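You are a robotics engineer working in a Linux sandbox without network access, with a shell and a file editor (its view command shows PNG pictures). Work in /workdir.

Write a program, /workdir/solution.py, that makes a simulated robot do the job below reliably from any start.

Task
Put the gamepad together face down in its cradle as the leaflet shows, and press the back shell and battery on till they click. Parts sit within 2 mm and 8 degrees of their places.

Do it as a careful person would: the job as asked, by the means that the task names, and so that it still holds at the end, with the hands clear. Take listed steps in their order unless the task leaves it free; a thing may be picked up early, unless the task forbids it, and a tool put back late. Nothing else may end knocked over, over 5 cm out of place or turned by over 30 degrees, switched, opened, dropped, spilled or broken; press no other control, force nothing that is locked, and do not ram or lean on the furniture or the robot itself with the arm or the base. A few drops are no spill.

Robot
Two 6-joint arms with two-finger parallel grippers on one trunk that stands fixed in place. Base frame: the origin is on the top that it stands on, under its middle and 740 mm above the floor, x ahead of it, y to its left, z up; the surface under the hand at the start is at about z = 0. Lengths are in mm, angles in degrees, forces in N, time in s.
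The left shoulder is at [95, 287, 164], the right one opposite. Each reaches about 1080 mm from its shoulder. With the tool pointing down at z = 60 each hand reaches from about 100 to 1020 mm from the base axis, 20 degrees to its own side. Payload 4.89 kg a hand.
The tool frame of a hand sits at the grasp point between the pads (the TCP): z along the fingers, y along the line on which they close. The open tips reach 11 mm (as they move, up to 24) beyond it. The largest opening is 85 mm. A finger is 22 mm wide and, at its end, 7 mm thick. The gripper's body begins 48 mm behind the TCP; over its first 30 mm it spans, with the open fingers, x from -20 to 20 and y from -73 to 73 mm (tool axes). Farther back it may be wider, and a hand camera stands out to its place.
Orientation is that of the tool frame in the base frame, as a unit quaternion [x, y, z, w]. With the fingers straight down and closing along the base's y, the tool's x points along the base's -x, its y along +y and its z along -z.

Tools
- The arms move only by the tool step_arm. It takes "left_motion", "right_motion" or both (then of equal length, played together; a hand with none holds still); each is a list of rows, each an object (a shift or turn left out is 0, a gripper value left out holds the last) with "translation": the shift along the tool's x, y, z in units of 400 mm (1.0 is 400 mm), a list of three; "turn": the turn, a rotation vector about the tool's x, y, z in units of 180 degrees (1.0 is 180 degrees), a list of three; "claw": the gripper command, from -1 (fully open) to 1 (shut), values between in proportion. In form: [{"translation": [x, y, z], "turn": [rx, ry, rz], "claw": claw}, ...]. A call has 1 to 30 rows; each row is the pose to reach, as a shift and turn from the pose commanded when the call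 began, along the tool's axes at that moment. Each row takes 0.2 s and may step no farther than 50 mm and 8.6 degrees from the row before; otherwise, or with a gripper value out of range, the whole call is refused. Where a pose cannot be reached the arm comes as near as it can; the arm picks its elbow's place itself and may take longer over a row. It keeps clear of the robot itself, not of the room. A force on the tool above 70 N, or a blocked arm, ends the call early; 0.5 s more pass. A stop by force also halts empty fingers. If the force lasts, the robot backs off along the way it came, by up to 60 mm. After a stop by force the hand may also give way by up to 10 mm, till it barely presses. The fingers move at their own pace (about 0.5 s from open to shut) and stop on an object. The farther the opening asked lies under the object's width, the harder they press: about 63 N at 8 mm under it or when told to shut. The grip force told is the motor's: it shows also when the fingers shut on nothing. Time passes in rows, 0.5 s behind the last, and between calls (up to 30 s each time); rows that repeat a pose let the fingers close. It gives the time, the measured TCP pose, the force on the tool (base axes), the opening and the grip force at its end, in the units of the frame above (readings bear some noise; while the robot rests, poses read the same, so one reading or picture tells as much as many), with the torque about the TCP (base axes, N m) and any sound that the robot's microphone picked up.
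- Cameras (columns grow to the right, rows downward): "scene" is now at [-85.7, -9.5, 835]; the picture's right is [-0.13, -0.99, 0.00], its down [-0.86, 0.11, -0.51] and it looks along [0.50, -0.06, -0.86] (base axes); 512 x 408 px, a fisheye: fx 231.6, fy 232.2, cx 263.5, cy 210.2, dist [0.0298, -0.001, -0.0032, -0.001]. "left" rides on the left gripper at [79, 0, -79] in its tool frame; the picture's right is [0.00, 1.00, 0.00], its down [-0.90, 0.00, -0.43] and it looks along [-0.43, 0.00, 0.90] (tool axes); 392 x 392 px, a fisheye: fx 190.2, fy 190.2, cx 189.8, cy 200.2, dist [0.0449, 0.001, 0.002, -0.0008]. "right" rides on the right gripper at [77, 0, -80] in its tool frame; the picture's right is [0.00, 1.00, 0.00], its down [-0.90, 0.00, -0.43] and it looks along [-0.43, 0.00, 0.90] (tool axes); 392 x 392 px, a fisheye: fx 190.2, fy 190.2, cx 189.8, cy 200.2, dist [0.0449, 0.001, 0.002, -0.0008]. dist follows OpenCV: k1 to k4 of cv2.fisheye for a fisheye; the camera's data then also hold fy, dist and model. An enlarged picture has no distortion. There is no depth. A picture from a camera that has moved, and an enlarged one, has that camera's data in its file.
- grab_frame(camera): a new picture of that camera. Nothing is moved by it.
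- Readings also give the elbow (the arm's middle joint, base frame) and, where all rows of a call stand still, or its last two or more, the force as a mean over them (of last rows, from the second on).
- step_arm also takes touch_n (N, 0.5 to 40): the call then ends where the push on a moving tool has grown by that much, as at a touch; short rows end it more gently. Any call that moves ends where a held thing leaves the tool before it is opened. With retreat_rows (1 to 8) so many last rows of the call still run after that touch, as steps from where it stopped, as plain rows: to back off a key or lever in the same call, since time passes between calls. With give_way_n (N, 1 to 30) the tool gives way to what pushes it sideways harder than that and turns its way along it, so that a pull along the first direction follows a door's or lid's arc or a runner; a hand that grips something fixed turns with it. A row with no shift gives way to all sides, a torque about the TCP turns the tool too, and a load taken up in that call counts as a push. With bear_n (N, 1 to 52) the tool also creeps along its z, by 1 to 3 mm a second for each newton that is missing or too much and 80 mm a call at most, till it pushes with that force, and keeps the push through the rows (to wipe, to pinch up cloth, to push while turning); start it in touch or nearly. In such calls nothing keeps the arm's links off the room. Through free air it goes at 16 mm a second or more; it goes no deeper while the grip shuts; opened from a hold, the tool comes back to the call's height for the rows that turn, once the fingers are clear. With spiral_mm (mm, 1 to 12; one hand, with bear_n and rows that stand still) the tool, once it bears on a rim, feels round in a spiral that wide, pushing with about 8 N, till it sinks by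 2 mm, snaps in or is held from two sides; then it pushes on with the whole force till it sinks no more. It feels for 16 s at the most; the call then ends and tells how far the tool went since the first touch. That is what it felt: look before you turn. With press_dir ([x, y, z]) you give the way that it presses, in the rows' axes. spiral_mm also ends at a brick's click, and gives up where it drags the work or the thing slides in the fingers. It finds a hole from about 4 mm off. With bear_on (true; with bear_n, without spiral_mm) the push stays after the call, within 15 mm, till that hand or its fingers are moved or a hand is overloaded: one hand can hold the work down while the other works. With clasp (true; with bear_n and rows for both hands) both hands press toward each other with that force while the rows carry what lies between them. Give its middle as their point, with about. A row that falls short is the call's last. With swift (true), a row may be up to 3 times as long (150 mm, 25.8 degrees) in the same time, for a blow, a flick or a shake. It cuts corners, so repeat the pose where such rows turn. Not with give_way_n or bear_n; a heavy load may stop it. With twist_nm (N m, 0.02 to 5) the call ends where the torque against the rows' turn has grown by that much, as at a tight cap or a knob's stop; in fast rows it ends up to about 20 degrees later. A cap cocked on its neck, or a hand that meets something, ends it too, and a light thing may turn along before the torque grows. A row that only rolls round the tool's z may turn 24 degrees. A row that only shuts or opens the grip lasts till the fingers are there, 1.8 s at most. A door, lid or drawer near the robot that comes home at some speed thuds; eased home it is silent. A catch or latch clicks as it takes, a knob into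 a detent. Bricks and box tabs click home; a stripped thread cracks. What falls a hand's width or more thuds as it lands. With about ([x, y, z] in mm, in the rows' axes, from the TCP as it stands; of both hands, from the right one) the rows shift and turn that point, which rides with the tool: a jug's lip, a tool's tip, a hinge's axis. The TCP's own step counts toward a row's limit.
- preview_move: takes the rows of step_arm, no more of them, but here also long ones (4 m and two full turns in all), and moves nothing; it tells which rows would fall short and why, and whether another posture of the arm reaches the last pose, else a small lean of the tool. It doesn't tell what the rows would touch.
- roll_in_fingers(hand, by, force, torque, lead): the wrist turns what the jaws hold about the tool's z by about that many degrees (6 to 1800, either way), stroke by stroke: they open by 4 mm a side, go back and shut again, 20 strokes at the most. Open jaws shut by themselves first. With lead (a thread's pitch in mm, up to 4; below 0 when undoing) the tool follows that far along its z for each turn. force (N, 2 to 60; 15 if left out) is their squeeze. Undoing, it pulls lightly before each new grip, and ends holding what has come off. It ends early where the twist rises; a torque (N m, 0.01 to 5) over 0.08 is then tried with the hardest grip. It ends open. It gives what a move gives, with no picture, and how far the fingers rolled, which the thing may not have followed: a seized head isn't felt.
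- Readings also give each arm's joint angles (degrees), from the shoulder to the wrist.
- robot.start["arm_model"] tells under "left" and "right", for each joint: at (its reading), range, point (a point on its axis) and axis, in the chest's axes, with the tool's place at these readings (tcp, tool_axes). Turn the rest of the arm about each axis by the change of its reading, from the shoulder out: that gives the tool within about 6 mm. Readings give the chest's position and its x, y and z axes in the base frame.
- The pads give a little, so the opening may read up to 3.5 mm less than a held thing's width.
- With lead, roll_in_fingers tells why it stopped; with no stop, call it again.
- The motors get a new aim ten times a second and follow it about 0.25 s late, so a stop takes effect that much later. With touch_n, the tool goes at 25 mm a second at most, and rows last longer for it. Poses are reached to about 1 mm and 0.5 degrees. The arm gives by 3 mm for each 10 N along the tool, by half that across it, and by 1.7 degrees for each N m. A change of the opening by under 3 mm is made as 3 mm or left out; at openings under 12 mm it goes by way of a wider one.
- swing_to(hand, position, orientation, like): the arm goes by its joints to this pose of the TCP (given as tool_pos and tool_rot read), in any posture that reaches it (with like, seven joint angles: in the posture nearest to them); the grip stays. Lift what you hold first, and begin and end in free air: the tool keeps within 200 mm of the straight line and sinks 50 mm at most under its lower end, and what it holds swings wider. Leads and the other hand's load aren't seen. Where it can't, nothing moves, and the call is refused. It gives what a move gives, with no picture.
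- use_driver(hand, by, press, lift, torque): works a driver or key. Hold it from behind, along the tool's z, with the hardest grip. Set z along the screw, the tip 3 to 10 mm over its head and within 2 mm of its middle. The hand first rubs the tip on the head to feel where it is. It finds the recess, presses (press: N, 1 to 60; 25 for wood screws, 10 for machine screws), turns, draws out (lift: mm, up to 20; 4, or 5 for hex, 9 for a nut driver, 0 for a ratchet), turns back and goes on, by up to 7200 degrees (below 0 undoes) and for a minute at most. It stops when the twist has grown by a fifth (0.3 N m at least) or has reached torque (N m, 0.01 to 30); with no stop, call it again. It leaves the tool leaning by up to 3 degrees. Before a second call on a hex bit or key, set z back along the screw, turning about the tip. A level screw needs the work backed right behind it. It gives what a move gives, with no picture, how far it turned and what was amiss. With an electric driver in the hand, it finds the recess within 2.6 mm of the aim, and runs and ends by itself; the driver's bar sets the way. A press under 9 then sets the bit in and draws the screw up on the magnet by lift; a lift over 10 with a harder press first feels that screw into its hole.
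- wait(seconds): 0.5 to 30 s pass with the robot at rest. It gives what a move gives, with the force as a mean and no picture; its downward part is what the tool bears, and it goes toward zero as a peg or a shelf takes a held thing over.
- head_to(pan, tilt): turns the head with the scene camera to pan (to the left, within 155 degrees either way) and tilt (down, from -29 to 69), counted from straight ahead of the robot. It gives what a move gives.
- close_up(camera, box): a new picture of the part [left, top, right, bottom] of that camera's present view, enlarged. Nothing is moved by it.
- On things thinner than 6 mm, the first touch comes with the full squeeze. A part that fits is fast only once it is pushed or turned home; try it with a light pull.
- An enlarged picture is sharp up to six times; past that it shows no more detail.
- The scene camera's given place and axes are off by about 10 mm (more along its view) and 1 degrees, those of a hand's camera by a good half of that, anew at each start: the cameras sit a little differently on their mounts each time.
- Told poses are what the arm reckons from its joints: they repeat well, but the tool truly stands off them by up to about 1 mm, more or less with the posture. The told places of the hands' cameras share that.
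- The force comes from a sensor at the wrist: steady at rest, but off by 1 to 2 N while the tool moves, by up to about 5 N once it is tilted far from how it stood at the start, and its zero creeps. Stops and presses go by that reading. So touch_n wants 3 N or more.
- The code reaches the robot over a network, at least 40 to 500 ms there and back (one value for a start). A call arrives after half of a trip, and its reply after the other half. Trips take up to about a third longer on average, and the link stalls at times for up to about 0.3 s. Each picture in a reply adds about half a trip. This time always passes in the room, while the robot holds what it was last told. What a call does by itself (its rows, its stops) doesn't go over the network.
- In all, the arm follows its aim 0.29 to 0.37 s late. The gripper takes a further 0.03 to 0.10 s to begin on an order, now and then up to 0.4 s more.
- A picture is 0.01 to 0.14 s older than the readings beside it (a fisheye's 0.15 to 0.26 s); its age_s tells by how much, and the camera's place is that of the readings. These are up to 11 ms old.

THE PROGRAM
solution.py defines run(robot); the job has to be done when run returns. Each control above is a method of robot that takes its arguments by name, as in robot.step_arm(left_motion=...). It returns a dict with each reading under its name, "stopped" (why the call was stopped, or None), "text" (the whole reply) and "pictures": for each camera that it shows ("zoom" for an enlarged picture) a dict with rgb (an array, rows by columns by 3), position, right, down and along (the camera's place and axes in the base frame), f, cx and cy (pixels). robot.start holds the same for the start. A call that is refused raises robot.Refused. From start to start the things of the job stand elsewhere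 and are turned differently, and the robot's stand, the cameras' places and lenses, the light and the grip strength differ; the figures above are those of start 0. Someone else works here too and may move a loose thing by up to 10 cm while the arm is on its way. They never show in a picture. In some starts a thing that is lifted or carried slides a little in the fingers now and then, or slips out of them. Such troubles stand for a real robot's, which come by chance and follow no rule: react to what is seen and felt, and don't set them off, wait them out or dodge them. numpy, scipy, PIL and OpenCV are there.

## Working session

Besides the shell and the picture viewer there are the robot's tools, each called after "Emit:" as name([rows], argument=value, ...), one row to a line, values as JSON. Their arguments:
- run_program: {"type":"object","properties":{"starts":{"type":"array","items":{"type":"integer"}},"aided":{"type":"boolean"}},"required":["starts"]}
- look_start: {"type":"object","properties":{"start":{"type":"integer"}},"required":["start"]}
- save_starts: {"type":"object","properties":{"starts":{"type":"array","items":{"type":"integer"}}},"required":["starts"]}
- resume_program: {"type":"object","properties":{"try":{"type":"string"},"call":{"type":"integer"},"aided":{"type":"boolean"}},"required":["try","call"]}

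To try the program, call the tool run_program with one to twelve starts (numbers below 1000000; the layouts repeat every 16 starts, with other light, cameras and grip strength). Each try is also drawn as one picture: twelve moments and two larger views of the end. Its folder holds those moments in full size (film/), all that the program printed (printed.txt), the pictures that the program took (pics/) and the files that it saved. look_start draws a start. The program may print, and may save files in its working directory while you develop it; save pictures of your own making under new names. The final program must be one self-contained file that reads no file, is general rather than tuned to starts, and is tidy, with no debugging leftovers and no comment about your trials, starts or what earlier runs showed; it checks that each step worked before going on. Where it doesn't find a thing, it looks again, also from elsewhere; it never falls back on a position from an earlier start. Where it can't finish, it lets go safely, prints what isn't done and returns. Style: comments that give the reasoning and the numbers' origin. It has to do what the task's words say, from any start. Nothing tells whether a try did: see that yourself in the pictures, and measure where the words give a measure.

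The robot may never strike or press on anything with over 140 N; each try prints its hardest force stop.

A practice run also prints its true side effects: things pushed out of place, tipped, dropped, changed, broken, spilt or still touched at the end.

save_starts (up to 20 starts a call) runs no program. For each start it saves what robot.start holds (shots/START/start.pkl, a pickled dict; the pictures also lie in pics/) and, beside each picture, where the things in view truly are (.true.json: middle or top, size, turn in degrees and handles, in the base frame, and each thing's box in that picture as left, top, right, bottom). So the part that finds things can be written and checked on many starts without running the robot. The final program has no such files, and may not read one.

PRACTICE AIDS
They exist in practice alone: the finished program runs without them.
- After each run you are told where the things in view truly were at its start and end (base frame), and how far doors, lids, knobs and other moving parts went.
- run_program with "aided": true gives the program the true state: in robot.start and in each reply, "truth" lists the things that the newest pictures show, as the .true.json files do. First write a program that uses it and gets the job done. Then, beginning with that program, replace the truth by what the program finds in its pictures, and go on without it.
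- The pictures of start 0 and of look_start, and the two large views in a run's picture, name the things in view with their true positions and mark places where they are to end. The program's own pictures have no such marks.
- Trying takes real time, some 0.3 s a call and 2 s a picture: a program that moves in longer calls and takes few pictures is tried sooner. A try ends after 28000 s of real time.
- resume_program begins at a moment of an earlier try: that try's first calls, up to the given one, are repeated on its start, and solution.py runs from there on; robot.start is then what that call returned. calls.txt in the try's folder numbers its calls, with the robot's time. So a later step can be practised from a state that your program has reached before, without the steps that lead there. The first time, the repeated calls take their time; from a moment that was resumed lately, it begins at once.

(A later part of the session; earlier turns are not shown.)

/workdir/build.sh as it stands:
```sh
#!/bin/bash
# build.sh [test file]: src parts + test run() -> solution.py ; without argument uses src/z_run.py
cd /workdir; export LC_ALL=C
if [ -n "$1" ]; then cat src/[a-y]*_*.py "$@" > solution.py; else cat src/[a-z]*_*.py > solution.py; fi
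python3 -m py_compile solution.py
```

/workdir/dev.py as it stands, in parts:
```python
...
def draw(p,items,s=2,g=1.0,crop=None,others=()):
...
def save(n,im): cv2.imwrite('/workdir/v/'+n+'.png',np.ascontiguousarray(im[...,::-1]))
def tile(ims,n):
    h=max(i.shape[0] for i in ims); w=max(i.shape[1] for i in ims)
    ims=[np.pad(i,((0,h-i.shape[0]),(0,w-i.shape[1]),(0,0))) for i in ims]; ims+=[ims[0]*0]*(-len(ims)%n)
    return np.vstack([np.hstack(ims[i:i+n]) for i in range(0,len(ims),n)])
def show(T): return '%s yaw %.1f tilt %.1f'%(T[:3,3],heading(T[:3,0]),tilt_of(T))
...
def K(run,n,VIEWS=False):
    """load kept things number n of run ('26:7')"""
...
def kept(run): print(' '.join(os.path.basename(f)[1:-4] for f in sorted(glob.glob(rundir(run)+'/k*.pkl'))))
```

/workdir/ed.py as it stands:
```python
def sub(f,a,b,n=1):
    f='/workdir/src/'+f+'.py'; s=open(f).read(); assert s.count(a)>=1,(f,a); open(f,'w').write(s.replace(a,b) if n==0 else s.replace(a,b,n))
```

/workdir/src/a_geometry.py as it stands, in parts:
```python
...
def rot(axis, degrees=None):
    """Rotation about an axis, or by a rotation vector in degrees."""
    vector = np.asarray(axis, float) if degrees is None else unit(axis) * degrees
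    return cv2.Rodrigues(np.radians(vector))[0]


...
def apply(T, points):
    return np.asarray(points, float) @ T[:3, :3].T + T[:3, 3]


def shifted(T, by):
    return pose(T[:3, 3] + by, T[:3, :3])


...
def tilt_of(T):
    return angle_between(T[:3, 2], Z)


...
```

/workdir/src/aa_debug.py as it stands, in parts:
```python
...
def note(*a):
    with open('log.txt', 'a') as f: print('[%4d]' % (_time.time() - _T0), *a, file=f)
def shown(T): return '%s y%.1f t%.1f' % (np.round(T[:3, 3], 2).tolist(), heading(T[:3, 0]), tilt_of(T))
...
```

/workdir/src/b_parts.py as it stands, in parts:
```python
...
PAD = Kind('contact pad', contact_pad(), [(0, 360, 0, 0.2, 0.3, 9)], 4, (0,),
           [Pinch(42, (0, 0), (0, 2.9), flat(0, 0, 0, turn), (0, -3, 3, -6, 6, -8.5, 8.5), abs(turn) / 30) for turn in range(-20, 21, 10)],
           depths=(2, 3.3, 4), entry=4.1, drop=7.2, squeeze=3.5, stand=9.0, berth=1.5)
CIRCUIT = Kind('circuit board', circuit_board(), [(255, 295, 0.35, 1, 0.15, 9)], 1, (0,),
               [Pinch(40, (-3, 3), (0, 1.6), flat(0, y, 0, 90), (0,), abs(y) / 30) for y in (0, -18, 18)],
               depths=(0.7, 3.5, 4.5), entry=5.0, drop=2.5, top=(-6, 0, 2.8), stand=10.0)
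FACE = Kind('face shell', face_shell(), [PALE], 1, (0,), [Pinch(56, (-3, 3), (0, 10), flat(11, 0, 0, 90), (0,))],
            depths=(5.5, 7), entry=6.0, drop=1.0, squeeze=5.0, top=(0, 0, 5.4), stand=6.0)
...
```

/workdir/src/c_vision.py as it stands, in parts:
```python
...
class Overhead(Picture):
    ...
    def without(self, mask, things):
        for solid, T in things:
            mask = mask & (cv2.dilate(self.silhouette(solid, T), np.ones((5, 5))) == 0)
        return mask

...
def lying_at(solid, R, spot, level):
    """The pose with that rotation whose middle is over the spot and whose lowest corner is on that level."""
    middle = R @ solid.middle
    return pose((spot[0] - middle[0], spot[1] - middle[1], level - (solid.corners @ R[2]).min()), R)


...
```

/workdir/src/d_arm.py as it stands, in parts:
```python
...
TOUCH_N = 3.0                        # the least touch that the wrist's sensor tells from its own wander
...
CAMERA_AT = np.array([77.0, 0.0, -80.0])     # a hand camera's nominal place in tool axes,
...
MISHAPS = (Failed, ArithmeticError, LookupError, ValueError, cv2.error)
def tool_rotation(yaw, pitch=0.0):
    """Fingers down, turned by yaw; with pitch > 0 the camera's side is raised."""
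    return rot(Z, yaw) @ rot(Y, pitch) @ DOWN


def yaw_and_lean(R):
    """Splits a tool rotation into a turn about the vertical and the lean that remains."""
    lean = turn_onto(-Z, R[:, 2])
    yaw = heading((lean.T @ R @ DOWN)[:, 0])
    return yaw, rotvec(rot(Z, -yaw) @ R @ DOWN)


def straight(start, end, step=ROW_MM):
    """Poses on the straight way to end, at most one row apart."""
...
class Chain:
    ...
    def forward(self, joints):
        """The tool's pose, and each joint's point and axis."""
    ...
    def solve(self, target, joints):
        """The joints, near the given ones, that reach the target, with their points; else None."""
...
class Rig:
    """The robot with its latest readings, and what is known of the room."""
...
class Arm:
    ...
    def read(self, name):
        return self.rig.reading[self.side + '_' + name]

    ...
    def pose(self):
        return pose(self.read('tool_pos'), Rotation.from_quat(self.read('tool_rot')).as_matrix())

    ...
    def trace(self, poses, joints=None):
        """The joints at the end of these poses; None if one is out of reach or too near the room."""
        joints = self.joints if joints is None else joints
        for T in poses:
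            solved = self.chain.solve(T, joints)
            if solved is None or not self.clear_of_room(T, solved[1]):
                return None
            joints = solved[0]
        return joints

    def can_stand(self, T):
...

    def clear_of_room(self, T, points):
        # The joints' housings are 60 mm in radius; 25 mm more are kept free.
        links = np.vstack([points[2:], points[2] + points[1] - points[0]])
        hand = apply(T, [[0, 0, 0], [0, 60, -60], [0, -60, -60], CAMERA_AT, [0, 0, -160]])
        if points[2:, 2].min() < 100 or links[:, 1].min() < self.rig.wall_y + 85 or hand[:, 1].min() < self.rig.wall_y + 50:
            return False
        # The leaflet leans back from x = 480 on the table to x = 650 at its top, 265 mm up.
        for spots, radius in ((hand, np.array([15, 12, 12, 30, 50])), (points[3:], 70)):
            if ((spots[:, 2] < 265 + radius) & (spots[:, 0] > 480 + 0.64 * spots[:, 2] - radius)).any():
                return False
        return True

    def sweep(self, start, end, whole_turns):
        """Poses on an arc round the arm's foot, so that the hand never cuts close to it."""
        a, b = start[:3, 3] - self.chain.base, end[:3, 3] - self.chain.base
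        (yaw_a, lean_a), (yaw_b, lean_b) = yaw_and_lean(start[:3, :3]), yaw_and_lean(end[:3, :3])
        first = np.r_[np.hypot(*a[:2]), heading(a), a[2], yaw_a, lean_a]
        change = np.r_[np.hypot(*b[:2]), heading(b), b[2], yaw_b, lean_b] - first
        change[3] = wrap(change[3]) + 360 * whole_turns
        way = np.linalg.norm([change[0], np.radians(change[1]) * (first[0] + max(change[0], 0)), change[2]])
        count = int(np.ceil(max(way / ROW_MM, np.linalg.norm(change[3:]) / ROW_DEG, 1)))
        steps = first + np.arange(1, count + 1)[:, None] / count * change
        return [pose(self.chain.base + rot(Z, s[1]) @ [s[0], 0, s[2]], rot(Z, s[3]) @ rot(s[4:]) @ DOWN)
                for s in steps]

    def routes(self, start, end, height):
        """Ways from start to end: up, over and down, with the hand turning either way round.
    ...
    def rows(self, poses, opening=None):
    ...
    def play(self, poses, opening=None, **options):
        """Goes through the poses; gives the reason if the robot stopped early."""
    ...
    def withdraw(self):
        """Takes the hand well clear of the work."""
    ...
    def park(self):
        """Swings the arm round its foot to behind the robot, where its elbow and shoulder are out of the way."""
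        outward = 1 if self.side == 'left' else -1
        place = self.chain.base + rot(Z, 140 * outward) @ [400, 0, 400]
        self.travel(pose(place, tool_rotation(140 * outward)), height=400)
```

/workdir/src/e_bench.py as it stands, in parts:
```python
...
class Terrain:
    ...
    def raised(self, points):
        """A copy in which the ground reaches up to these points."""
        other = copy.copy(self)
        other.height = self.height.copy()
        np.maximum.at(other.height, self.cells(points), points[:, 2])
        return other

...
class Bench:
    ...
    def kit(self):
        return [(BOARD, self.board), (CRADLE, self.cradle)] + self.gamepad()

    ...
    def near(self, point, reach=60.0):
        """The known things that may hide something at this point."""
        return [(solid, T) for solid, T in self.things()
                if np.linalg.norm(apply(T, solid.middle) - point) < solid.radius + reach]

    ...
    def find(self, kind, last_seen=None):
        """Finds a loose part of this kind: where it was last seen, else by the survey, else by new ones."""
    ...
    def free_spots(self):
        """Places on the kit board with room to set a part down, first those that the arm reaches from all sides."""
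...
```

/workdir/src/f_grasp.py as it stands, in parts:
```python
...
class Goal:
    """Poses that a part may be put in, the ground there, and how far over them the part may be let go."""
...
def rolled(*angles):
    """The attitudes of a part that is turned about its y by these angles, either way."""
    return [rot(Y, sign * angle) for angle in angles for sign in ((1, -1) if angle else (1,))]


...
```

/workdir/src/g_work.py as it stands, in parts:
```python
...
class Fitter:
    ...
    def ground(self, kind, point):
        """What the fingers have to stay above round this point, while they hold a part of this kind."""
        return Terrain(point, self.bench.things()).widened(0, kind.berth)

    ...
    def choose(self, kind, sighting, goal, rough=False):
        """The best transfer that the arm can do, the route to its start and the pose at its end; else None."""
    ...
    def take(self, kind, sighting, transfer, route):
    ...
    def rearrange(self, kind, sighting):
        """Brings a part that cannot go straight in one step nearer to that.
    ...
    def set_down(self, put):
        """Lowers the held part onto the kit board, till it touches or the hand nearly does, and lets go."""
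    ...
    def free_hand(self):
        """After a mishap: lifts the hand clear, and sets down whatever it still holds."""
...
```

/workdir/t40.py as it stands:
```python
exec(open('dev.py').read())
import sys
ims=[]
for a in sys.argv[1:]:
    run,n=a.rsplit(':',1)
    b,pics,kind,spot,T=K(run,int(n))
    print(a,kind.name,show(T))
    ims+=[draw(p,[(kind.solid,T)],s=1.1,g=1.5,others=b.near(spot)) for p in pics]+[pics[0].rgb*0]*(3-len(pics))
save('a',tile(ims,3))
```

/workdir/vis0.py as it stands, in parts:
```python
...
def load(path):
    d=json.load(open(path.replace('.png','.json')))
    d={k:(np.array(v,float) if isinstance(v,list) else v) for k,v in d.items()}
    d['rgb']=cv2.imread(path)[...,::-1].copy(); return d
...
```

View /workdir/v/a.png

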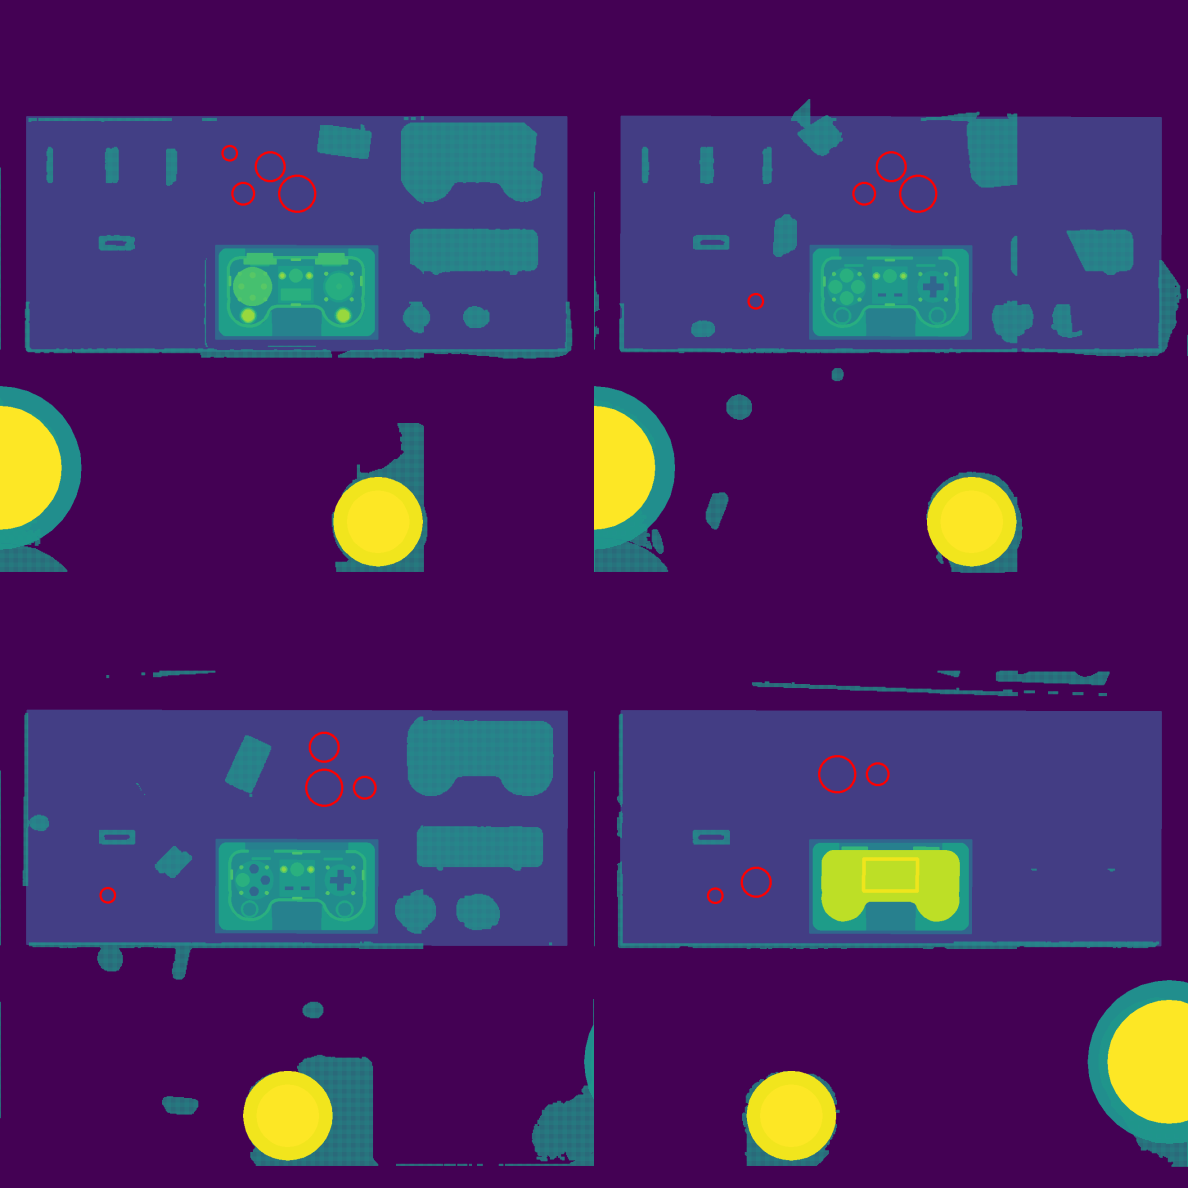

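```bash
cd /workdir && python3 - <<'E'
from ed import sub
sub('e_bench','''    def loose_things(self):''','''    def cleared(self):
        """The parts that have been taken since the survey and have left no bars or post behind."""
        return [(solid, T) for solid, T in self.vacated if solid not in (FACE.solid, PAD.solid, CIRCUIT.solid)]

    def loose_things(self):''')
sub('e_bench','view.without(view.foreign, self.vacated + self.kit()[1:])','view.without(view.foreign, self.cleared() + self.kit()[1:])')
sub('e_bench','view.without(view.odd, self.vacated)','view.without(view.odd, self.cleared())')
E
cat > t_flip.py <<'E'


def run(robot):
    np.set_printoptions(suppress=True, precision=2); note('start')
    rig = Rig(robot); rig.left.park(); f = Fitter(rig); b = f.bench
    flat_picks = 0
    for i in range(13):
        try:
            s = b.find(PAD, f.last_seen); f.last_seen = apply(s.T, PAD.solid.middle)
            print(i, shown(s.T)); note('#####', i, shown(s.T))
            if tilt_of(s.T) > 90:
                f.rearrange(PAD, s); flat_picks = 0
                continue
            on_post = s.T[2, 3] > 15
            if not on_post and flat_picks == 1:
                # back onto a post is not possible: try the flip from the ground
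                pass
            wanted = rolled(0) if not on_post and flat_picks == 0 else rolled(120, 115, 110, 105, 100)
            flat_picks += 1
            for spot in b.free_spots():
                poses = [lying_at(PAD.solid, rot(Z, y) @ R, spot, spot[2]) for R in wanted for y in range(0, 360, 30)]
                costs = [0.15 * abs(tilt_of(R) - tilt_of(wanted[0])) for R in wanted for y in range(0, 360, 30)]
                choice = f.choose(PAD, s, Goal(poses, f.ground(PAD, spot).raised(b.loose_things()), 11.0 if len(wanted) > 1 else 5.0, costs))
                if choice:
                    t, route, put = choice
                    f.take(PAD, s, t, route); f.set_down(put); break
            else:
                print('no choice')
        except Lost:
            break
        except MISHAPS as trouble:
            print('trouble', trouble); note('TROUBLE', _tb.format_exc()); f.free_hand()
    rig.right.withdraw()
E
./build.sh t_flip.py
```

```text
(no output)
```

Emit:
run_program(starts=[32,33,36,40])

```text
start 32: the program ran to its end; ended at 561 s after 377 calls; force stops 0; side effects: none; picture: runs/042_start32/film.png
truly, at the start (base frame, mm): gamepad face shell middle [390.0, 195.0, 26.0], turned -90.0 degrees; cross key middle [113.0, -76.0, 6.0], turned -121.0 degrees; orange gamepad button middle [143.0, 59.0, 6.0], turned -53.0 degrees; blue gamepad button middle [137.0, 135.0, 6.0], turned 45.0 degrees; menu key strip middle [275.0, 256.0, 16.0], turned 61.0 degrees; shoulder key middle [216.0, 168.0, 15.0], turned 82.0 degrees; shoulder key middle [350.0, 310.0, 6.0], turned -176.0 degrees; small vibration motor middle [258.0, 160.0, 19.0], turned 19.0 degrees; small vibration motor middle [159.0, 98.0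, 9.0], turned -62.0 degrees; rubber contact pad middle [228.0, -145.0, 21.0], turned -90.0 degrees; rubber contact pad middle [228.0, -210.0, 21.0], turned -90.0 degrees; gamepad circuit board middle [300.0, -210.0, 23.0], turned -90.0 degrees; gamepad back shell middle [395.0, -210.0, 19.0], turned -90.0 degrees; clip-on battery middle [431.0, -19.0, 17.0], turned -115.0 degrees; gamepad leaflet middle [587.0, -78.0, 133.0], turned -89.0 degrees; fuses case middle [667.0, 342.0, 32.0], turned -92.0 degrees
truly, at the end (base frame, mm): gamepad face shell middle [390.0, 195.0, 26.0], turned -90.0 degrees; cross key middle [113.0, -76.0, 6.0], turned -121.0 degrees; orange gamepad button middle [143.0, 59.0, 6.0], turned -53.0 degrees; green gamepad button middle [108.0, 172.0, 6.0], turned -124.0 degrees; pink gamepad button middle [60.0, 126.0, 6.0], turned 168.0 degrees; blue gamepad button middle [137.0, 135.0, 6.0], turned 45.0 degrees; white gamepad button middle [68.0, 77.0, 6.0], turned 161.0 degrees; menu key strip middle [275.0, 256.0, 16.0], turned 61.0 degrees; shoulder key middle [216.0, 168.0, 15.0], turned 82.0 degrees; shoulder key middle [350.0, 310.0, 6.0], turned -176.0 degrees; small vibration motor middle [258.0, 160.0, 19.0], turned 19.0 degrees; small vibration motor middle [159.0, 98.0, 9.0], turned -62.0 degrees; rubber contact pad middle [363.0, -70.0, 12.0], turned -90.0 degrees; rubber contact pad middle [355.0, 22.0, 12.0], turned -151.0 degrees; gamepad circuit board middle [300.0, -210.0, 23.0], turned -90.0 degrees; gamepad back shell middle [395.0, -210.0, 19.0], turned -90.0 degrees
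0 [227.98, -209.72, 19.34] y89.9 t0.0
1 [227.58, -144.33, 19.49] y-0.4 t0.0
2 [347.78, -60.81, 14.49] y60.8 t180.0
3 [392.21, 60.08, 10.12] y59.8 t0.0
4 [364.22, -70.27, 10.16] y89.9 t0.0
trouble the fingers met something beside the contact pad
5 [364.26, -70.48, 10.25] y-0.1 t0.0
trouble the fingers met something beside the contact pad
6 [363.7, -70.77, 10.06] y-0.0 t0.0
no choice
7 [364.11, -70.31, 9.98] y89.9 t0.0
no choice
8 [364.22, -70.3, 10.31] y-0.0 t0.0
trouble the fingers met something beside the contact pad
9 [364.1, -70.32, 9.85] y-0.1 t0.0
no choice
10 [364.08, -70.29, 9.78] y-0.1 t0.0
no choice
11 [364.17, -70.39, 9.62] y-0.1 t0.0
no choice
12 [364.24, -70.33, 9.82] y-0.1 t0.0
no choice

start 33: the program crashed; ended at 12 s after 4 calls; force stops 0; side effects: none; picture: runs/042_start33/film.png
truly, at the start (base frame, mm): gamepad face shell middle [390.0, 95.0, 26.0], turned -90.0 degrees; cross key middle [297.0, 201.0, 11.0], turned -65.0 degrees; orange gamepad button middle [134.0, -105.0, 6.0], turned -6.0 degrees; pink gamepad button middle [268.0, 155.0, 16.0], turned -30.0 degrees; blue gamepad button middle [206.0, 178.0, 16.0], turned 63.0 degrees; menu key strip middle [180.0, 106.0, 5.0], turned -100.0 degrees; shoulder key middle [82.0, 195.0, 5.0], turned -26.0 degrees; shoulder key middle [350.0, 203.0, 5.0], turned -147.0 degrees; small vibration motor middle [123.0, 85.0, 9.0], turned 58.0 degrees; small vibration motor middle [177.0, -166.0, 9.0], turned 79.0 degrees; rubber contact pad middle [228.0, -245.0, 21.0], turned -90.0 degrees; rubber contact pad middle [228.0, -310.0, 21.0], turned -90.0 degrees; gamepad circuit board middle [300.0, -310.0, 23.0], turned -90.0 degrees; gamepad back shell middle [407.0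, -300.0, 19.0], turned -91.0 degrees; clip-on battery middle [356.0, -120.0, 17.0], turned -34.0 degrees; hinges case middle [657.0, -615.0, 32.0], turned -95.0 degrees
truly, at the end (base frame, mm): gamepad face shell middle [390.0, 95.0, 26.0], turned -90.0 degrees; cross key middle [297.0, 201.0, 11.0], turned -65.0 degrees; orange gamepad button middle [134.0, -105.0, 6.0], turned -6.0 degrees; pink gamepad button middle [268.0, 155.0, 16.0], turned -30.0 degrees; blue gamepad button middle [206.0, 178.0, 16.0], turned 63.0 degrees; menu key strip middle [180.0, 106.0, 5.0], turned -100.0 degrees; shoulder key middle [82.0, 195.0, 5.0], turned -26.0 degrees; shoulder key middle [350.0, 203.0, 5.0], turned -147.0 degrees; small vibration motor middle [123.0, 85.0, 9.0], turned 58.0 degrees; small vibration motor middle [177.0, -166.0, 9.0], turned 79.0 degrees; rubber contact pad middle [228.0, -245.0, 21.0], turned -90.0 degrees; rubber contact pad middle [228.0, -310.0, 21.0], turned -90.0 degrees; gamepad circuit board middle [300.0, -310.0, 23.0], turned -90.0 degrees; gamepad back shell middle [407.0, -300.0, 19.0], turned -91.0 degrees; clip-on battery middle [356.0, -120.0, 17.0], turned -34.0 degrees; hinges case middle [657.0, -615.0, 32.0], turned -95.0 degrees
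Traceback (most recent call last):
  File "solution.py", line 2315, in run
    rig = Rig(robot); rig.left.park(); f = Fitter(rig); b = f.bench
                                           ~~~~~~^^^^^
  File "solution.py", line 1807, in __init__
    self.bench = Bench(rig)
                 ~~~~~^^^^^
  File "solution.py", line 1438, in __init__
    rough = find_cradle(rig)
  File "solution.py", line 1321, in find_cradle
    arm.travel(pose((380, y, 260), tool_rotation(0, 10)), 85, height=260)
    ~~~~~~~~~~^^^^^^^^^^^^^^^^^^^^^^^^^^^^^^^^^^^^^^^^^^^^^^^^^^^^^^^^^^^
  File "solution.py", line 1192, in travel
    raise Failed('no way for the %s arm' % self.side)
<run_path>.Failed: no way for the right arm

start 36: the program ran to its end; ended at 503 s after 272 calls; force stops 0; side effects: none; picture: runs/042_start36/film.png
truly, at the start (base frame, mm): gamepad face shell middle [390.0, 295.0, 26.0], turned -90.0 degrees; cross key middle [237.0, 223.0, 16.0], turned -122.0 degrees; orange gamepad button middle [140.0, 122.0, 6.0], turned 73.0 degrees; green gamepad button middle [233.0, 401.0, 7.0], turned 167.0 degrees; pink gamepad button middle [364.0, 404.0, 6.0], turned -15.0 degrees; blue gamepad button middle [131.0, 197.0, 6.0], turned -100.0 degrees; white gamepad button middle [-5.0, 214.0, 6.0], turned -81.0 degrees; menu key strip middle [14.0, 163.0, 6.0], turned -17.0 degrees; shoulder key middle [68.0, 129.0, 5.0], turned 97.0 degrees; shoulder key middle [271.0, 352.0, 15.0], turned -90.0 degrees; small vibration motor middle [165.0, 315.0, 9.0], turned -92.0 degrees; small vibration motor middle [176.0, 275.0, 9.0], turned 83.0 degrees; rubber contact pad middle [228.0, -45.0, 21.0], turned -90.0 degrees; rubber contact pad middle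 [228.0, -110.0, 21.0], turned -90.0 degrees; gamepad circuit board middle [300.0, -110.0, 23.0], turned -90.0 degrees; gamepad back shell middle [395.0, -110.0, 19.0], turned -90.0 degrees
truly, at the end (base frame, mm): gamepad face shell middle [390.0, 295.0, 26.0], turned -90.0 degrees; cross key middle [237.0, 223.0, 16.0], turned -122.0 degrees; orange gamepad button middle [140.0, 122.0, 6.0], turned 73.0 degrees; green gamepad button middle [233.0, 401.0, 7.0], turned 167.0 degrees; pink gamepad button middle [364.0, 404.0, 6.0], turned -15.0 degrees; blue gamepad button middle [131.0, 197.0, 6.0], turned -100.0 degrees; white gamepad button middle [-5.0, 214.0, 6.0], turned -81.0 degrees; menu key strip middle [14.0, 163.0, 6.0], turned -17.0 degrees; shoulder key middle [68.0, 129.0, 5.0], turned 97.0 degrees; shoulder key middle [271.0, 352.0, 15.0], turned -90.0 degrees; small vibration motor middle [165.0, 315.0, 9.0], turned -92.0 degrees; small vibration motor middle [176.0, 275.0, 9.0], turned 83.0 degrees; rubber contact pad middle [228.0, -45.0, 21.0], turned -90.0 degrees; rubber contact pad middle [355.0, 108.0, 12.0], turned 30.0 degrees; gamepad circuit board middle [300.0, -110.0, 23.0], turned -90.0 degrees; gamepad back shell middle [395.0, -110.0, 19.0], turned -90.0 degrees
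0 [228.81, -110.05, 19.27] y90.1 t0.0
1 [350.64, 90.09, 14.7] y-0.9 t180.0
2 [355.16, 107.53, 13.03] y65.5 t180.0
trouble the contact pad is not held as meant
3 [355.37, 107.15, 10.68] y30.1 t0.0
trouble the contact pad is not held as meant
4 [355.52, 107.94, 9.78] y30.0 t0.0
no choice
5 [355.5, 107.8, 10.14] y30.0 t0.0
trouble the fingers met something beside the contact pad
6 [355.7, 107.81, 10.06] y29.9 t0.0
trouble the fingers met something beside the contact pad
7 [355.78, 107.51, 10.47] y30.0 t0.0
trouble the fingers met something beside the contact pad
8 [355.64, 107.58, 10.31] y30.0 t0.0
trouble the fingers met something beside the contact pad
9 [355.42, 107.93, 9.85] y30.0 t0.0
trouble the fingers met something beside the contact pad
10 [355.74, 107.53, 10.09] y30.0 t0.0
trouble the fingers met something beside the contact pad
11 [355.53, 107.92, 9.85] y30.0 t0.0
no choice
12 [355.63, 107.86, 9.8] y30.0 t0.0
no choice

start 40: the program ran to its end; ended at 422 s after 260 calls; force stops 0; side effects: none; picture: runs/042_start40/film.png
truly, at the start (base frame, mm): gamepad face shell middle [406.0, 223.0, 26.0], turned 80.0 degrees; cross key middle [142.0, 188.0, 6.0], turned 174.0 degrees; green gamepad button middle [174.0, 353.0, 6.0], turned -88.0 degrees; pink gamepad button middle [118.0, 100.0, 6.0], turned -84.0 degrees; white gamepad button middle [133.0, 28.0, 6.0], turned -53.0 degrees; menu key strip middle [212.0, 173.0, 16.0], turned 160.0 degrees; shoulder key middle [321.0, 354.0, 5.0], turned 151.0 degrees; shoulder key middle [260.0, 271.0, 15.0], turned -112.0 degrees; small vibration motor middle [273.0, 186.0, 19.0], turned 150.0 degrees; small vibration motor middle [163.0, 243.0, 9.0], turned -174.0 degrees; rubber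 contact pad middle [228.0, -95.0, 21.0], turned -90.0 degrees; rubber contact pad middle [228.0, -160.0, 21.0], turned -90.0 degrees; gamepad circuit board middle [300.0, -160.0, 23.0], turned -90.0 degrees; gamepad back shell middle [417.0, -103.0, 19.0], turned 93.0 degrees; clip-on battery middle [413.0, 90.0, 17.0], turned 97.0 degrees; gamepad leaflet middle [589.0, -22.0, 133.0], turned -87.0 degrees
truly, at the end (base frame, mm): gamepad face shell middle [406.0, 223.0, 26.0], turned 80.0 degrees; cross key middle [142.0, 188.0, 6.0], turned 174.0 degrees; orange gamepad button middle [44.0, 155.0, 6.0], turned 29.0 degrees; green gamepad button middle [174.0, 353.0, 6.0], turned -88.0 degrees; pink gamepad button middle [118.0, 100.0, 6.0], turned -84.0 degrees; blue gamepad button middle [62.0, 63.0, 6.0], turned 133.0 degrees; white gamepad button middle [133.0, 28.0, 6.0], turned -53.0 degrees; menu key strip middle [212.0, 173.0, 16.0], turned 160.0 degrees; shoulder key middle [321.0, 354.0, 5.0], turned 151.0 degrees; shoulder key middle [260.0, 271.0, 15.0], turned -112.0 degrees; small vibration motor middle [273.0, 186.0, 19.0], turned 151.0 degrees; small vibration motor middle [163.0, 243.0, 9.0], turned -174.0 degrees; rubber contact pad middle [228.0, -95.0, 21.0], turned -90.0 degrees; rubber contact pad middle [364.0, 24.0, 12.0], turned -178.0 degrees; gamepad circuit board middle [300.0, -160.0, 23.0], turned -90.0 degrees; gamepad back shell middle [417.0, -103.0, 19.0], turned 93.0 degrees
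0 [228.07, -159.96, 18.68] y89.9 t0.0
1 [355.45, 41.21, 14.75] y30.2 t180.0
trouble the fingers met something beside the contact pad
2 [355.79, 41.22, 14.34] y30.0 t180.0
3 [355.13, 42.66, 12.94] y73.7 t180.0
trouble the contact pad is not held as meant
4 [355.57, 41.78, 9.69] y28.8 t0.0
trouble stopped in row 8 (right hand): the held thing left the tool; the commanded pose is now the measured one
5 [364.23, 24.19, 9.49] y1.6 t0.0
no choice
6 [364.16, 24.3, 9.41] y1.5 t0.0
no choice
7 [364.28, 24.21, 9.52] y91.6 t0.0
no choice
8 [364.17, 24.2, 9.43] y91.6 t0.0
no choice
9 [364.08, 24.32, 9.54] y91.6 t0.0
no choice
10 [363.94, 24.29, 9.66] y1.6 t0.0
no choice
11 [364.08, 24.33, 9.4] y1.6 t0.0
no choice
12 [364.17, 24.32, 9.92] y91.7 t0.0
trouble the fingers met something beside the contact pad
```

```bash
cd /workdir; cat runs/042_start33/calls.txt | cut -c1-300; for s in 32 36 40; do echo "== $s"; grep -v "^  \|Traceback\|^$\|share\|examine\|run_path" runs/042_start$s/log.txt | cut -c1-130 | head -42; done
```

```text
1 0.3 s preview_move
2 5.2 s step_arm
3 10.2 s step_arm
4 12.1 s step_arm
== 32
[   1] start
[  77] ##### 0 [227.98, -209.72, 19.34] y89.9 t0.0
[  95] chose False cost 10.9 w 42 lean 40/60 yaw 180/120 refused 4 [-0.6  0.  19.2]
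[ 102] down [-0.02  0.56 -0.24] 0.13 [ 1.6 -0.3  0.1] None
[ 104] closed 39.6 2.1 [ 1.7 -0.1  0.4]
[ 117] begin [ 0.29 -0.08 -0.66] [ 1.29  1.09 -0.05] [-3.1 -0.1  0.1]
[ 120] lower to 0.0: [ 0.29  0.22 -0.56] [ 0.5 -0.1 -0.1] None
[ 179] ##### 1 [227.58, -144.33, 19.49] y-0.4 t0.0
[ 201] chose False cost 11.0 w 42 lean 40/60 yaw 180/150 refused 0 [-0.6  0.  19.2]
[ 207] down [-0.17 -0.17 -0.14] 0.24 [ 1.9 -0.6 -0.4] None
[ 209] closed 39.6 2.9 [ 2.  -0.6  0.4]
[ 227] begin [-0.   -0.01 -0.36] [ 0.22  1.   -0.17] [-2.9  0.3 -0.2]
[ 231] lower to 0.0: [-0.08  0.34 -0.36] [-0.3 -0.1  0.1] None
[ 284] ##### 2 [347.78, -60.81, 14.49] y60.8 t180.0
[ 293] chose False cost 15.9 w 42 lean 50/50 yaw 61/-30 refused 0 [-9.2  0.  22.3]
[ 301] down [-2.31 -0.05 -1.03] 0.11 [-0.7  0.   0.2] stopped in row 22 (right hand): the force on the tool changed by as much as 
[ 309] closed 39.1 3.2 [-0.5 -0.4 -0.3]
[ 327] begin [-0.08 -0.14 -0.38] [ 0.95  1.55 -0.02] [-2.6  0.7  0.3]
[ 332] lower to 0.0: [-0.13 -0.18 -0.65] [ 0.1 -0.3  0. ] None
[ 383] ##### 3 [392.21, 60.08, 10.12] y59.8 t0.0
[ 387] chose False cost 5.6 w 42 lean 0/0 yaw 60/0 refused 0 [ 0.  -0.  21.3]
[ 392] down [-0.17 -0.25  0.19] 0.32 [0.3 0.4 1.4] None
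[ 394] closed 39.1 3.6 [0.5 0.5 2.1]
[ 408] begin [0.1  0.01 0.04] [-0.46 -0.    0.  ] [0.4 1.1 1.2]
[ 413] lower to 0.0: [-0.45 -0.29  0.14] [-0.4  0.   0.2] None
[ 426] ##### 4 [364.22, -70.27, 10.16] y89.9 t0.0
[ 429] chose False cost 29.9 w 42 lean 40/60 yaw 90/150 refused 0 [ 7.9 -0.  21.2]
[ 439] down [ 2.05  0.31 -1.99] 0.21 [1.7 0.9 0.7] stopped in row 20 (right hand): the force on the tool changed by as much as was
[ 457] ##### 5 [364.26, -70.48, 10.25] y-0.1 t0.0
[ 462] chose False cost 29.8 w 42 lean 40/60 yaw -90/150 refused 0 [ 7.9 -0.  21.2]
[ 473] down [ 1.76  0.44 -1.89] 0.22 [-1.5  0.6  1.3] stopped in row 21 (right hand): the force on the tool changed by as much as 
[ 489] ##### 6 [363.7, -70.77, 10.06] y-0.0 t0.0
[ 518] ##### 7 [364.11, -70.31, 9.98] y89.9 t0.0
[ 546] ##### 8 [364.22, -70.3, 10.31] y-0.0 t0.0
[ 550] chose False cost 33.8 w 42 lean 40/62 yaw 20/-82 refused 1 [ 7.9 -0.  21.2]
[ 560] down [ 1.26 -0.09 -1.46] 0.19 [-0.4  1.2  1.2] stopped in row 20 (right hand): the force on the tool changed by as much as 
[ 575] ##### 9 [364.1, -70.32, 9.85] y-0.1 t0.0
[ 598] ##### 10 [364.08, -70.29, 9.78] y-0.1 t0.0
[ 620] ##### 11 [364.17, -70.39, 9.62] y-0.1 t0.0
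[ 637] ##### 12 [364.24, -70.33, 9.82] y-0.1 t0.0
== 36
[   1] start
[  98] ##### 0 [228.81, -110.05, 19.27] y90.1 t0.0
[ 115] chose False cost 10.1 w 42 lean 50/60 yaw 0/180 refused 0 [ 2.3 -0.  19.1]
[ 122] down [-0.13  0.24  0.09] 0.19 [-0.6 -1.4 -1. ] None
[ 124] closed 38.4 6.6 [-0.9 -0.9 -1. ]
[ 145] begin [-0.42  0.04  0.07] [-0.2  -1.59 -0.11] [-0.7 -0.3 -0.4]
[ 148] lower to 0.0: [-0.22 -0.16  0.47] [ 0.  -0.4 -0.7] None
[ 165] ##### 1 [350.64, 90.09, 14.7] y-0.9 t180.0
[ 175] chose False cost 15.6 w 42 lean 40/60 yaw 179/120 refused 1 [ 9.1 -0.  22.6]
[ 182] down [-0.08  0.12 -0.02] 0.18 [-0.3 -1.3 -0.2] None
[ 185] closed 38.4 6.3 [-0.5 -0.8  0.6]
[ 201] begin [ 0.04 -0.01  0.69] [-1.55 -0.83 -0.04] [ 0.4 -0.2 -1.3]
[ 204] lower to 0.0: [-0.06  0.19  0.69] [ 0.  -0.3  0.3] None
[ 223] ##### 2 [355.16, 107.53, 13.03] y65.5 t180.0
[ 233] chose False cost 27.3 w 42 lean 40/60 yaw 156/120 refused 0 [ 9.1  0.  22.6]
[ 242] down [2.06 0.05 0.45] 0.16 [-0.6 -0.4 -0.4] stopped in row 21 (right hand): the force on the tool changed by as much as was
[ 250] closed 39.1 0.4 [-0.5 -0.2  0.2]
[ 250] hold 39.1 0.4
[ 270] ##### 3 [355.37, 107.15, 10.68] y30.1 t0.0
[ 275] chose False cost 4.9 w 42 lean 0/0 yaw 30/0 refused 0 [ 0. -0. 20.]
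[ 285] down [0.01 0.19 0.59] 0.04 [-0.2  0.   0. ] stopped in row 18 (right hand): the force on the tool changed by as much as was
[ 297] closed 37.2 0.5 [-0.5 -0.5  5.7]
[ 297] hold 37.2 0.5
[ 310] ##### 4 [355.52, 107.94, 9.78] y30.0 t0.0
[ 331] ##### 5 [355.5, 107.8, 10.14] y30.0 t0.0
[ 336] chose False cost 29.0 w 42 lean 40/60 yaw 120/120 refused 0 [ 7.9  0.  21.2]
[ 347] down [ 1.83 -0.15 -1.42] 0.31 [-0.3 -1.3 -0.3] stopped in row 21 (right hand): the force on the tool changed by as much as 
[ 360] ##### 6 [355.7, 107.81, 10.06] y29.9 t0.0
[ 365] chose False cost 29.2 w 42 lean 40/60 yaw -60/120 refused 0 [ 7.9 -0.  21.2]
[ 377] down [ 1.45  0.26 -1.75] 0.13 [-0.5 -0.2  0.3] stopped in row 21 (right hand): the force on the tool changed by as much as 
[ 390] ##### 7 [355.78, 107.51, 10.47] y30.0 t0.0
[ 393] chose False cost 27.9 w 42 lean 60/45 yaw -60/-60 refused 1 [-7.7 -0.  21.1]
[ 403] down [-1.78  0.53 -4.56] 0.19 [-0.6 -1.3  0.7] stopped in row 21 (right hand): the force on the tool changed by as much as 
[ 417] ##### 8 [355.64, 107.58, 10.31] y30.0 t0.0
[ 422] chose False cost 28.9 w 42 lean 50/50 yaw 30/-60 refused 0 [-7.8 -0.  21.1]
[ 431] down [-1.68  0.19 -2.75] 0.24 [ 0.5 -0.1  0.4] stopped in row 20 (right hand): the force on the tool changed by as much as 
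[ 444] ##### 9 [355.42, 107.93, 9.85] y30.0 t0.0
[ 448] chose False cost 29.5 w 42 lean 40/60 yaw -150/120 refused 0 [ 7.9  0.  21.2]
[ 461] down [ 1.56 -0.28 -1.32] 0.16 [0.4 0.2 0.6] stopped in row 21 (right hand): the force on the tool changed by as much as was
[ 481] ##### 10 [355.74, 107.53, 10.09] y30.0 t0.0
[ 485] chose False cost 31.0 w 42 lean 40/61 yaw 20/-64 refused 0 [ 7.9 -0.  21.2]
[ 495] down [ 1.8   0.54 -1.92] 0.17 [ 0.  -0.7  0.1] stopped in row 22 (right hand): the force on the tool changed by as much as 
== 40
[   1] start
[  81] ##### 0 [228.07, -159.96, 18.68] y89.9 t0.0
[ 104] chose False cost 11.3 w 42 lean 50/50 yaw 90/-60 refused 4 [-2.3 -0.  19.1]
[ 110] down [-0.37 -0.07  0.13] 0.20 [-0.7  0.5  0.5] None
[ 113] closed 38.7 5.6 [-0.8  0.6  1.1]
[ 130] begin [-0.05  0.08  0.1 ] [-1.23 -0.89 -0.02] [-1.4  1.5 -0.4]
[ 134] lower to 0.0: [-0.05 -0.02  0.9 ] [0.1 0.  0.3] None
[ 149] ##### 1 [355.45, 41.21, 14.75] y30.2 t180.0
[ 159] chose False cost 15.2 w 42 lean 60/40 yaw -60/-120 refused 0 [-9.3 -0.  22. ]
[ 170] down [-2.33  0.36 -2.7 ] 0.11 [ 0.7 -2.2  2.5] stopped in row 21 (right hand): the force on the tool changed by as much as 
[ 185] ##### 2 [355.79, 41.22, 14.34] y30.0 t180.0
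[ 198] chose False cost 16.6 w 42 lean 50/50 yaw 30/-60 refused 0 [-9.2  0.  22.3]
[ 206] down [-1.93  0.09 -0.85] 0.17 [ 0.9 -1.7  2. ] stopped in row 23 (right hand): the force on the tool changed by as much as 
[ 217] closed 39.3 2.9 [ 0.2 -1.8  1.7]
[ 235] begin [-0.01  0.13  0.67] [-1.18 -0.92  0.11] [-1.5  1.6 -0.7]
[ 239] lower to 0.0: [ 0.09 -0.17  0.57] [-0.1 -0.2  0.5] None
[ 256] ##### 3 [355.13, 42.66, 12.94] y73.7 t180.0
[ 265] chose False cost 30.6 w 42 lean 40/60 yaw -106/150 refused 0 [ 9.1 -0.  22.6]
[ 276] down [2.37 0.29 0.46] 0.35 [-0.3  0.   1.1] stopped in row 22 (right hand): the force on the tool changed by as much as was
[ 287] closed 38.5 0.3 [-0.5  0.3  1.2]
[ 287] hold 38.5 0.3
[ 301] ##### 4 [355.57, 41.78, 9.69] y28.8 t0.0
[ 305] chose False cost 5.7 w 42 lean 0/0 yaw 29/0 refused 0 [ 0.  -0.  21.3]
[ 312] down [-0.09 -0.14 -0.01] 0.23 [-0.3  0.2  0.2] None
[ 315] closed 39.5 3.4 [-0.1  0.   1.7]
[ 322] STOP stopped in row 8 (right hand): the held thing left the tool; the commanded pose is now the measured one [364.9, 25.1, 
[ 333] ##### 5 [364.23, 24.19, 9.49] y1.6 t0.0
[ 354] ##### 6 [364.16, 24.3, 9.41] y1.5 t0.0
[ 375] ##### 7 [364.28, 24.21, 9.52] y91.6 t0.0
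[ 390] ##### 8 [364.17, 24.2, 9.43] y91.6 t0.0
[ 408] ##### 9 [364.08, 24.32, 9.54] y91.6 t0.0
[ 430] ##### 10 [363.94, 24.29, 9.66] y1.6 t0.0
[ 449] ##### 11 [364.08, 24.33, 9.4] y1.6 t0.0
[ 470] ##### 12 [364.17, 24.32, 9.92] y91.7 t0.0
[ 474] chose False cost 30.6 w 42 lean 40/60 yaw 92/150 refused 0 [ 7.9 -0.  21.2]
[ 483] down [ 1.6   0.1  -1.49] 0.19 [-0.1 -1.1 -0.2] stopped in row 20 (right hand): the force on the tool changed by as much as 
```

Emit:
save_starts(starts=[33])

```text
shots/33: start.pkl, pics/000_scene.true.json, pics/000_right.true.json, pics/000_left.true.json
```

```bash
cd /workdir && python3 - <<'E'
from ed import sub
sub('g_work','''        end = shifted(take, -3.5 * Z * feeling)
        stopped = arm.play(straight(arm.aim, above, 4) + straight(above, end, 1.5) + [end] * 2, touch_n=TOUCH_N + 1)
''','''        rows = straight(arm.aim, above, 4) + straight(above, take, 1.5) + feeling * straight(take, shifted(take, -3 * Z), 1)
        stopped = arm.play(rows + rows[-1:] * 2, touch_n=TOUCH_N + 1)
''')
E
cat > t51.py <<'E'
exec(open('dev.py').read())
import sys
class R:
    Refused=Exception
    def __init__(s,n): s.start=pickle.load(open('shots/%d/start.pkl'%n,'rb'))
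for n in [33]+list(range(16)):
    r=R(n); rig=Rig(r); a=rig.right
    print(n,a.pose[:3,3],yaw_and_lean(a.pose[:3,:3]),a.joints,rig.left.pose[:3,3])
r=R(33); rig=Rig(r); a=rig.right
print(a.chain.solve(a.pose,a.joints), a.clear_of_room(a.pose,a.chain.solve(a.pose,a.joints)[1]))
end=pose((380,0,260),tool_rotation(0,10))
for route in a.routes(a.pose,end,260):
    j=a.joints
    for k,T in enumerate(route):
        s=a.chain.solve(T,j)
        if s is None or not a.clear_of_room(T,s[1]): print('fail',k,len(route),T[:3,3],s is None); break
        j=s[0]
E
python3 t51.py; python3 t40.py 42:36:9 2>&1 | tail -1; python3 -c "
exec(open('dev.py').read()); kept('42:36'); kept('42:40')"
```

```text
33 [ 648.9 -444.8  273.6] (np.float64(0.0), array([0., 0., 0.])) [-15.6  11.9  87.6  99.4  90.  -15.5] [537.9 159.4 330.1]
0 [553.3 -90.6 346.2] (np.float64(0.11459152082923044), array([ 0.,  0., -0.])) [20.7 11.6 77.2 88.9 90.  20.6] [525.2 404.  255.6]
1 [ 554.7 -334.8  293.8] (np.float64(0.0), array([0., 0., 0.])) [-5.7 -0.6 98.4 97.8 90.  -5.7] [554.4  84.  256.8]
2 [ 548.7 -116.3  294.6] (np.float64(0.11459152082923044), array([ 0.,  0., -0.])) [18.4  9.5 87.3 96.8 90.  18.3] [499.4 375.2 305.5]
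3 [383.3  64.2 312.6] (np.float64(-7.183054249145155e-16), array([ 0.11, -0.23,  0.  ])) [43.  10.1 84.  94.3 90.  43. ] [451.6 485.  284.7]
4 [561.2   4.3 301. ] (np.float64(0.0), array([-0.11,  0.  ,  0.  ])) [28.5 20.9 71.7 92.5 90.1 28.5] [434.5 489.6 272.3]
5 [ 549.  -115.9  294.6] (np.float64(0.0), array([0., 0., 0.])) [18.4  9.6 87.2 96.8 90.  18.4] [521.2 290.2 255.9]
6 [ 551.5 -288.8  339.8] (np.float64(0.0), array([0., 0., 0.])) [-0.3 -0.2 91.3 91.1 90.  -0.4] [547.2 234.2 256.6]
7 [557.3 -72.2 267.8] (np.float64(-0.11459152082900126), array([-0.  ,  0.11, -0.  ])) [22.2 14.4 85.3 99.6 90.  22.4] [602.7 537.  332.1]
8 [558.1 -56.8 348.3] (np.float64(0.11459152082923044), array([ 0.,  0., -0.])) [23.5 14.9 72.8 87.8 90.  23.5] [571.2 477.3 328.5]
9 [ 535.4 -167.4  348.9] (np.float64(0.0), array([0., 0., 0.])) [13.6  4.  85.6 89.6 90.  13.5] [637.9 305.7 263.5]
10 [ 541.  -148.4  251.5] (np.float64(0.0), array([0., 0., 0.])) [ 15.4   7.4  96.1 103.6  90.   15.4] [636.4 367.5 282.2]
11 [ 584.  -288.6  308.4] (np.float64(-1.52171333276194e-15), array([ 0.11, -0.11,  0.  ])) [-0.3  4.4 91.1 95.6 89.9 -0.3] [494.7 265.  353.8]
12 [556.7 -70.5 281.6] (np.float64(-0.11459152082923044), array([0., 0., 0.])) [22.4 14.1 83.5 97.7 90.  22.4] [587.2 468.3 322.3]
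13 [ 547.4 -123.7  346.7] (np.float64(0.0), array([0., 0., 0.])) [17.7  8.5 80.9 89.4 90.  17.7] [654.5 330.7 302. ]
14 [ 501.3 -252.1  321. ] (np.float64(0.0), array([0., 0., 0.])) [ 4.3 -5.2 98.7 93.5 90.   4.3] [522.7 203.5 345.7]
15 [ 512.8 -228.   281.9] (np.float64(0.0), array([0., 0., 0.])) [  7.1  -1.8 101.4  99.5  90.    7.2] [661.2 313.1 293. ]
(array([-15.6,  11.9,  87.6,  99.4,  90. , -15.5]), array([[  59.8 , -420.1 ,  164.1 ],
       [  96.92, -287.23,  164.1 ],
       [ 146.07, -436.95,  580.04],
       [ 518.43, -540.87,  515.37],
       [ 552.64, -418.6 ,  515.37],
       [ 648.78, -445.43,  415.13]])) False
fail 0 15 [ 645.18 -407.11  272.69] False
fail 0 49 [ 648.02 -433.21  273.32] False
fail 0 49 [ 648.02 -433.21  273.32] False
fail 0 19 [ 648.9 -444.8  301.8] False
fail 0 53 [ 648.9 -444.8  301.8] False
fail 0 53 [ 648.9 -444.8  301.8] False
fail 0 23 [ 648.9 -444.8  310.2] False
fail 0 57 [ 648.9 -444.8  310.2] False
fail 0 57 [ 648.9 -444.8  310.2] False
ValueError: too many values to unpack (expected 5)
001_survey 002_examine 003_choose 004_again 005_examine 006_choose 007_choose 008_choose 009_choose 010_choose 011_again 012_examine 013_choose 014_choose 015_choose 016_choose 017_choose 018_again 019_examine 020_choose 021_again 022_examine 023_choose 024_choose 025_choose 026_choose 027_examine 028_choose 029_again 030_examine 031_choose 032_again 033_examine 034_choose 035_again 036_examine 037_choose 038_again 039_examine 040_choose 041_again 042_examine 043_choose 044_again 045_examine 046_choose 047_choose 048_choose 049_choose 050_examine 051_choose 052_choose 053_choose 054_choose
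001_survey 002_examine 003_choose 004_again 005_examine 006_choose 007_choose 008_choose 009_choose 010_choose 011_again 012_examine 013_choose 014_choose 015_choose 016_choose 017_choose 018_again 019_examine 020_choose 021_choose 022_choose 023_choose 024_choose 025_again 026_examine 027_choose 028_again 029_examine 030_choose 031_choose 032_choose 033_choose 034_examine 035_choose 036_choose 037_choose 038_choose 039_examine 040_choose 041_choose 042_choose 043_choose 044_examine 045_choose 046_choose 047_choose 048_choose 049_examine 050_choose 051_choose 052_choose 053_choose 054_examine 055_choose 056_choose 057_choose 058_choose 059_examine 060_choose 061_choose 062_choose 063_choose 064_examine 065_choose 066_again
```

```bash
cd /workdir && python3 - <<'E'
from ed import sub
sub('d_arm','''        joints = self.joints if joints is None else joints
        for T in poses:
            solved = self.chain.solve(T, joints)
            if solved is None or not self.clear_of_room(T, solved[1]):
                return None
            joints = solved[0]
        return joints
''','''        least = 0.0
        if joints is None:
            # An arm that already stands nearer than it should may move, as long as it comes no nearer.
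            joints = self.joints
            least = np.minimum(self.margins(self.pose, self.chain.forward(joints)[1]) - 5, 0)
        for T in poses:
            solved = self.chain.solve(T, joints)
            if solved is None or (self.margins(T, solved[1]) < least).any():
                return None
            joints = solved[0]
        return joints
''')
import re
s=open('src/d_arm.py').read()
a=s.index('    def clear_of_room(');b=s.index('    def sweep(')
s=s[:a]+'''    def margins(self, T, points):
        """How much room the hand at T and the joints at these points have to spare from the table, the wall and the leaflet."""
        # The joints' housings are 60 mm in radius; 25 mm more are kept free.
        links = np.vstack([points[2:], points[2] + points[1] - points[0]])
        hand = apply(T, [[0, 0, 0], [0, 60, -60], [0, -60, -60], CAMERA_AT, [0, 0, -160]])
        margins = [points[2:, 2].min() - 100, links[:, 1].min() - self.rig.wall_y - 85, hand[:, 1].min() - self.rig.wall_y - 50]
        # The leaflet leans back from x = 480 on the table to x = 650 at its top, 265 mm up.
        for spots, radius in ((hand, np.array([15, 12, 12, 30, 50])), (points[3:], 70)):
            margins.append((np.maximum(spots[:, 2] - 265, 480 + 0.64 * spots[:, 2] - spots[:, 0]) - radius).min())
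        return np.array(margins)

'''+s[b:]
open('src/d_arm.py','w').write(s)
E
cat > t52.py <<'E'
exec(open('dev.py').read())
ims=[]
for r,n in (('42:36',12),('42:36',19),('42:40',19),('42:40',26)):
    b,pics,kind,spot,T=K(r,n)[:5] if False else K(r,n)
    print(show(T))
    ims+=[draw(p,[(kind.solid,T)],s=1.1,g=1.0,others=b.near(spot),crop=60) for p in pics]
save('a',tile(ims,6))
E
grep -n "keep('examine'" src/*.py; python3 t52.py; cat t40.py | head -7
```

```text
src/e_bench.py:256:        keep('examine', self, pictures, kind, spot, fit.T)
[355.16 107.53  10.13] yaw 65.5 tilt 0.0
[355.37 107.15  10.68] yaw 30.1 tilt 0.0
[355.13  42.66  10.04] yaw 73.7 tilt 0.0
[355.57  41.78   9.69] yaw 28.8 tilt 0.0
exec(open('dev.py').read())
import sys
ims=[]
for a in sys.argv[1:]:
    run,n=a.rsplit(':',1)
    b,pics,kind,spot,T=K(run,int(n))
    print(a,kind.name,show(T))
```

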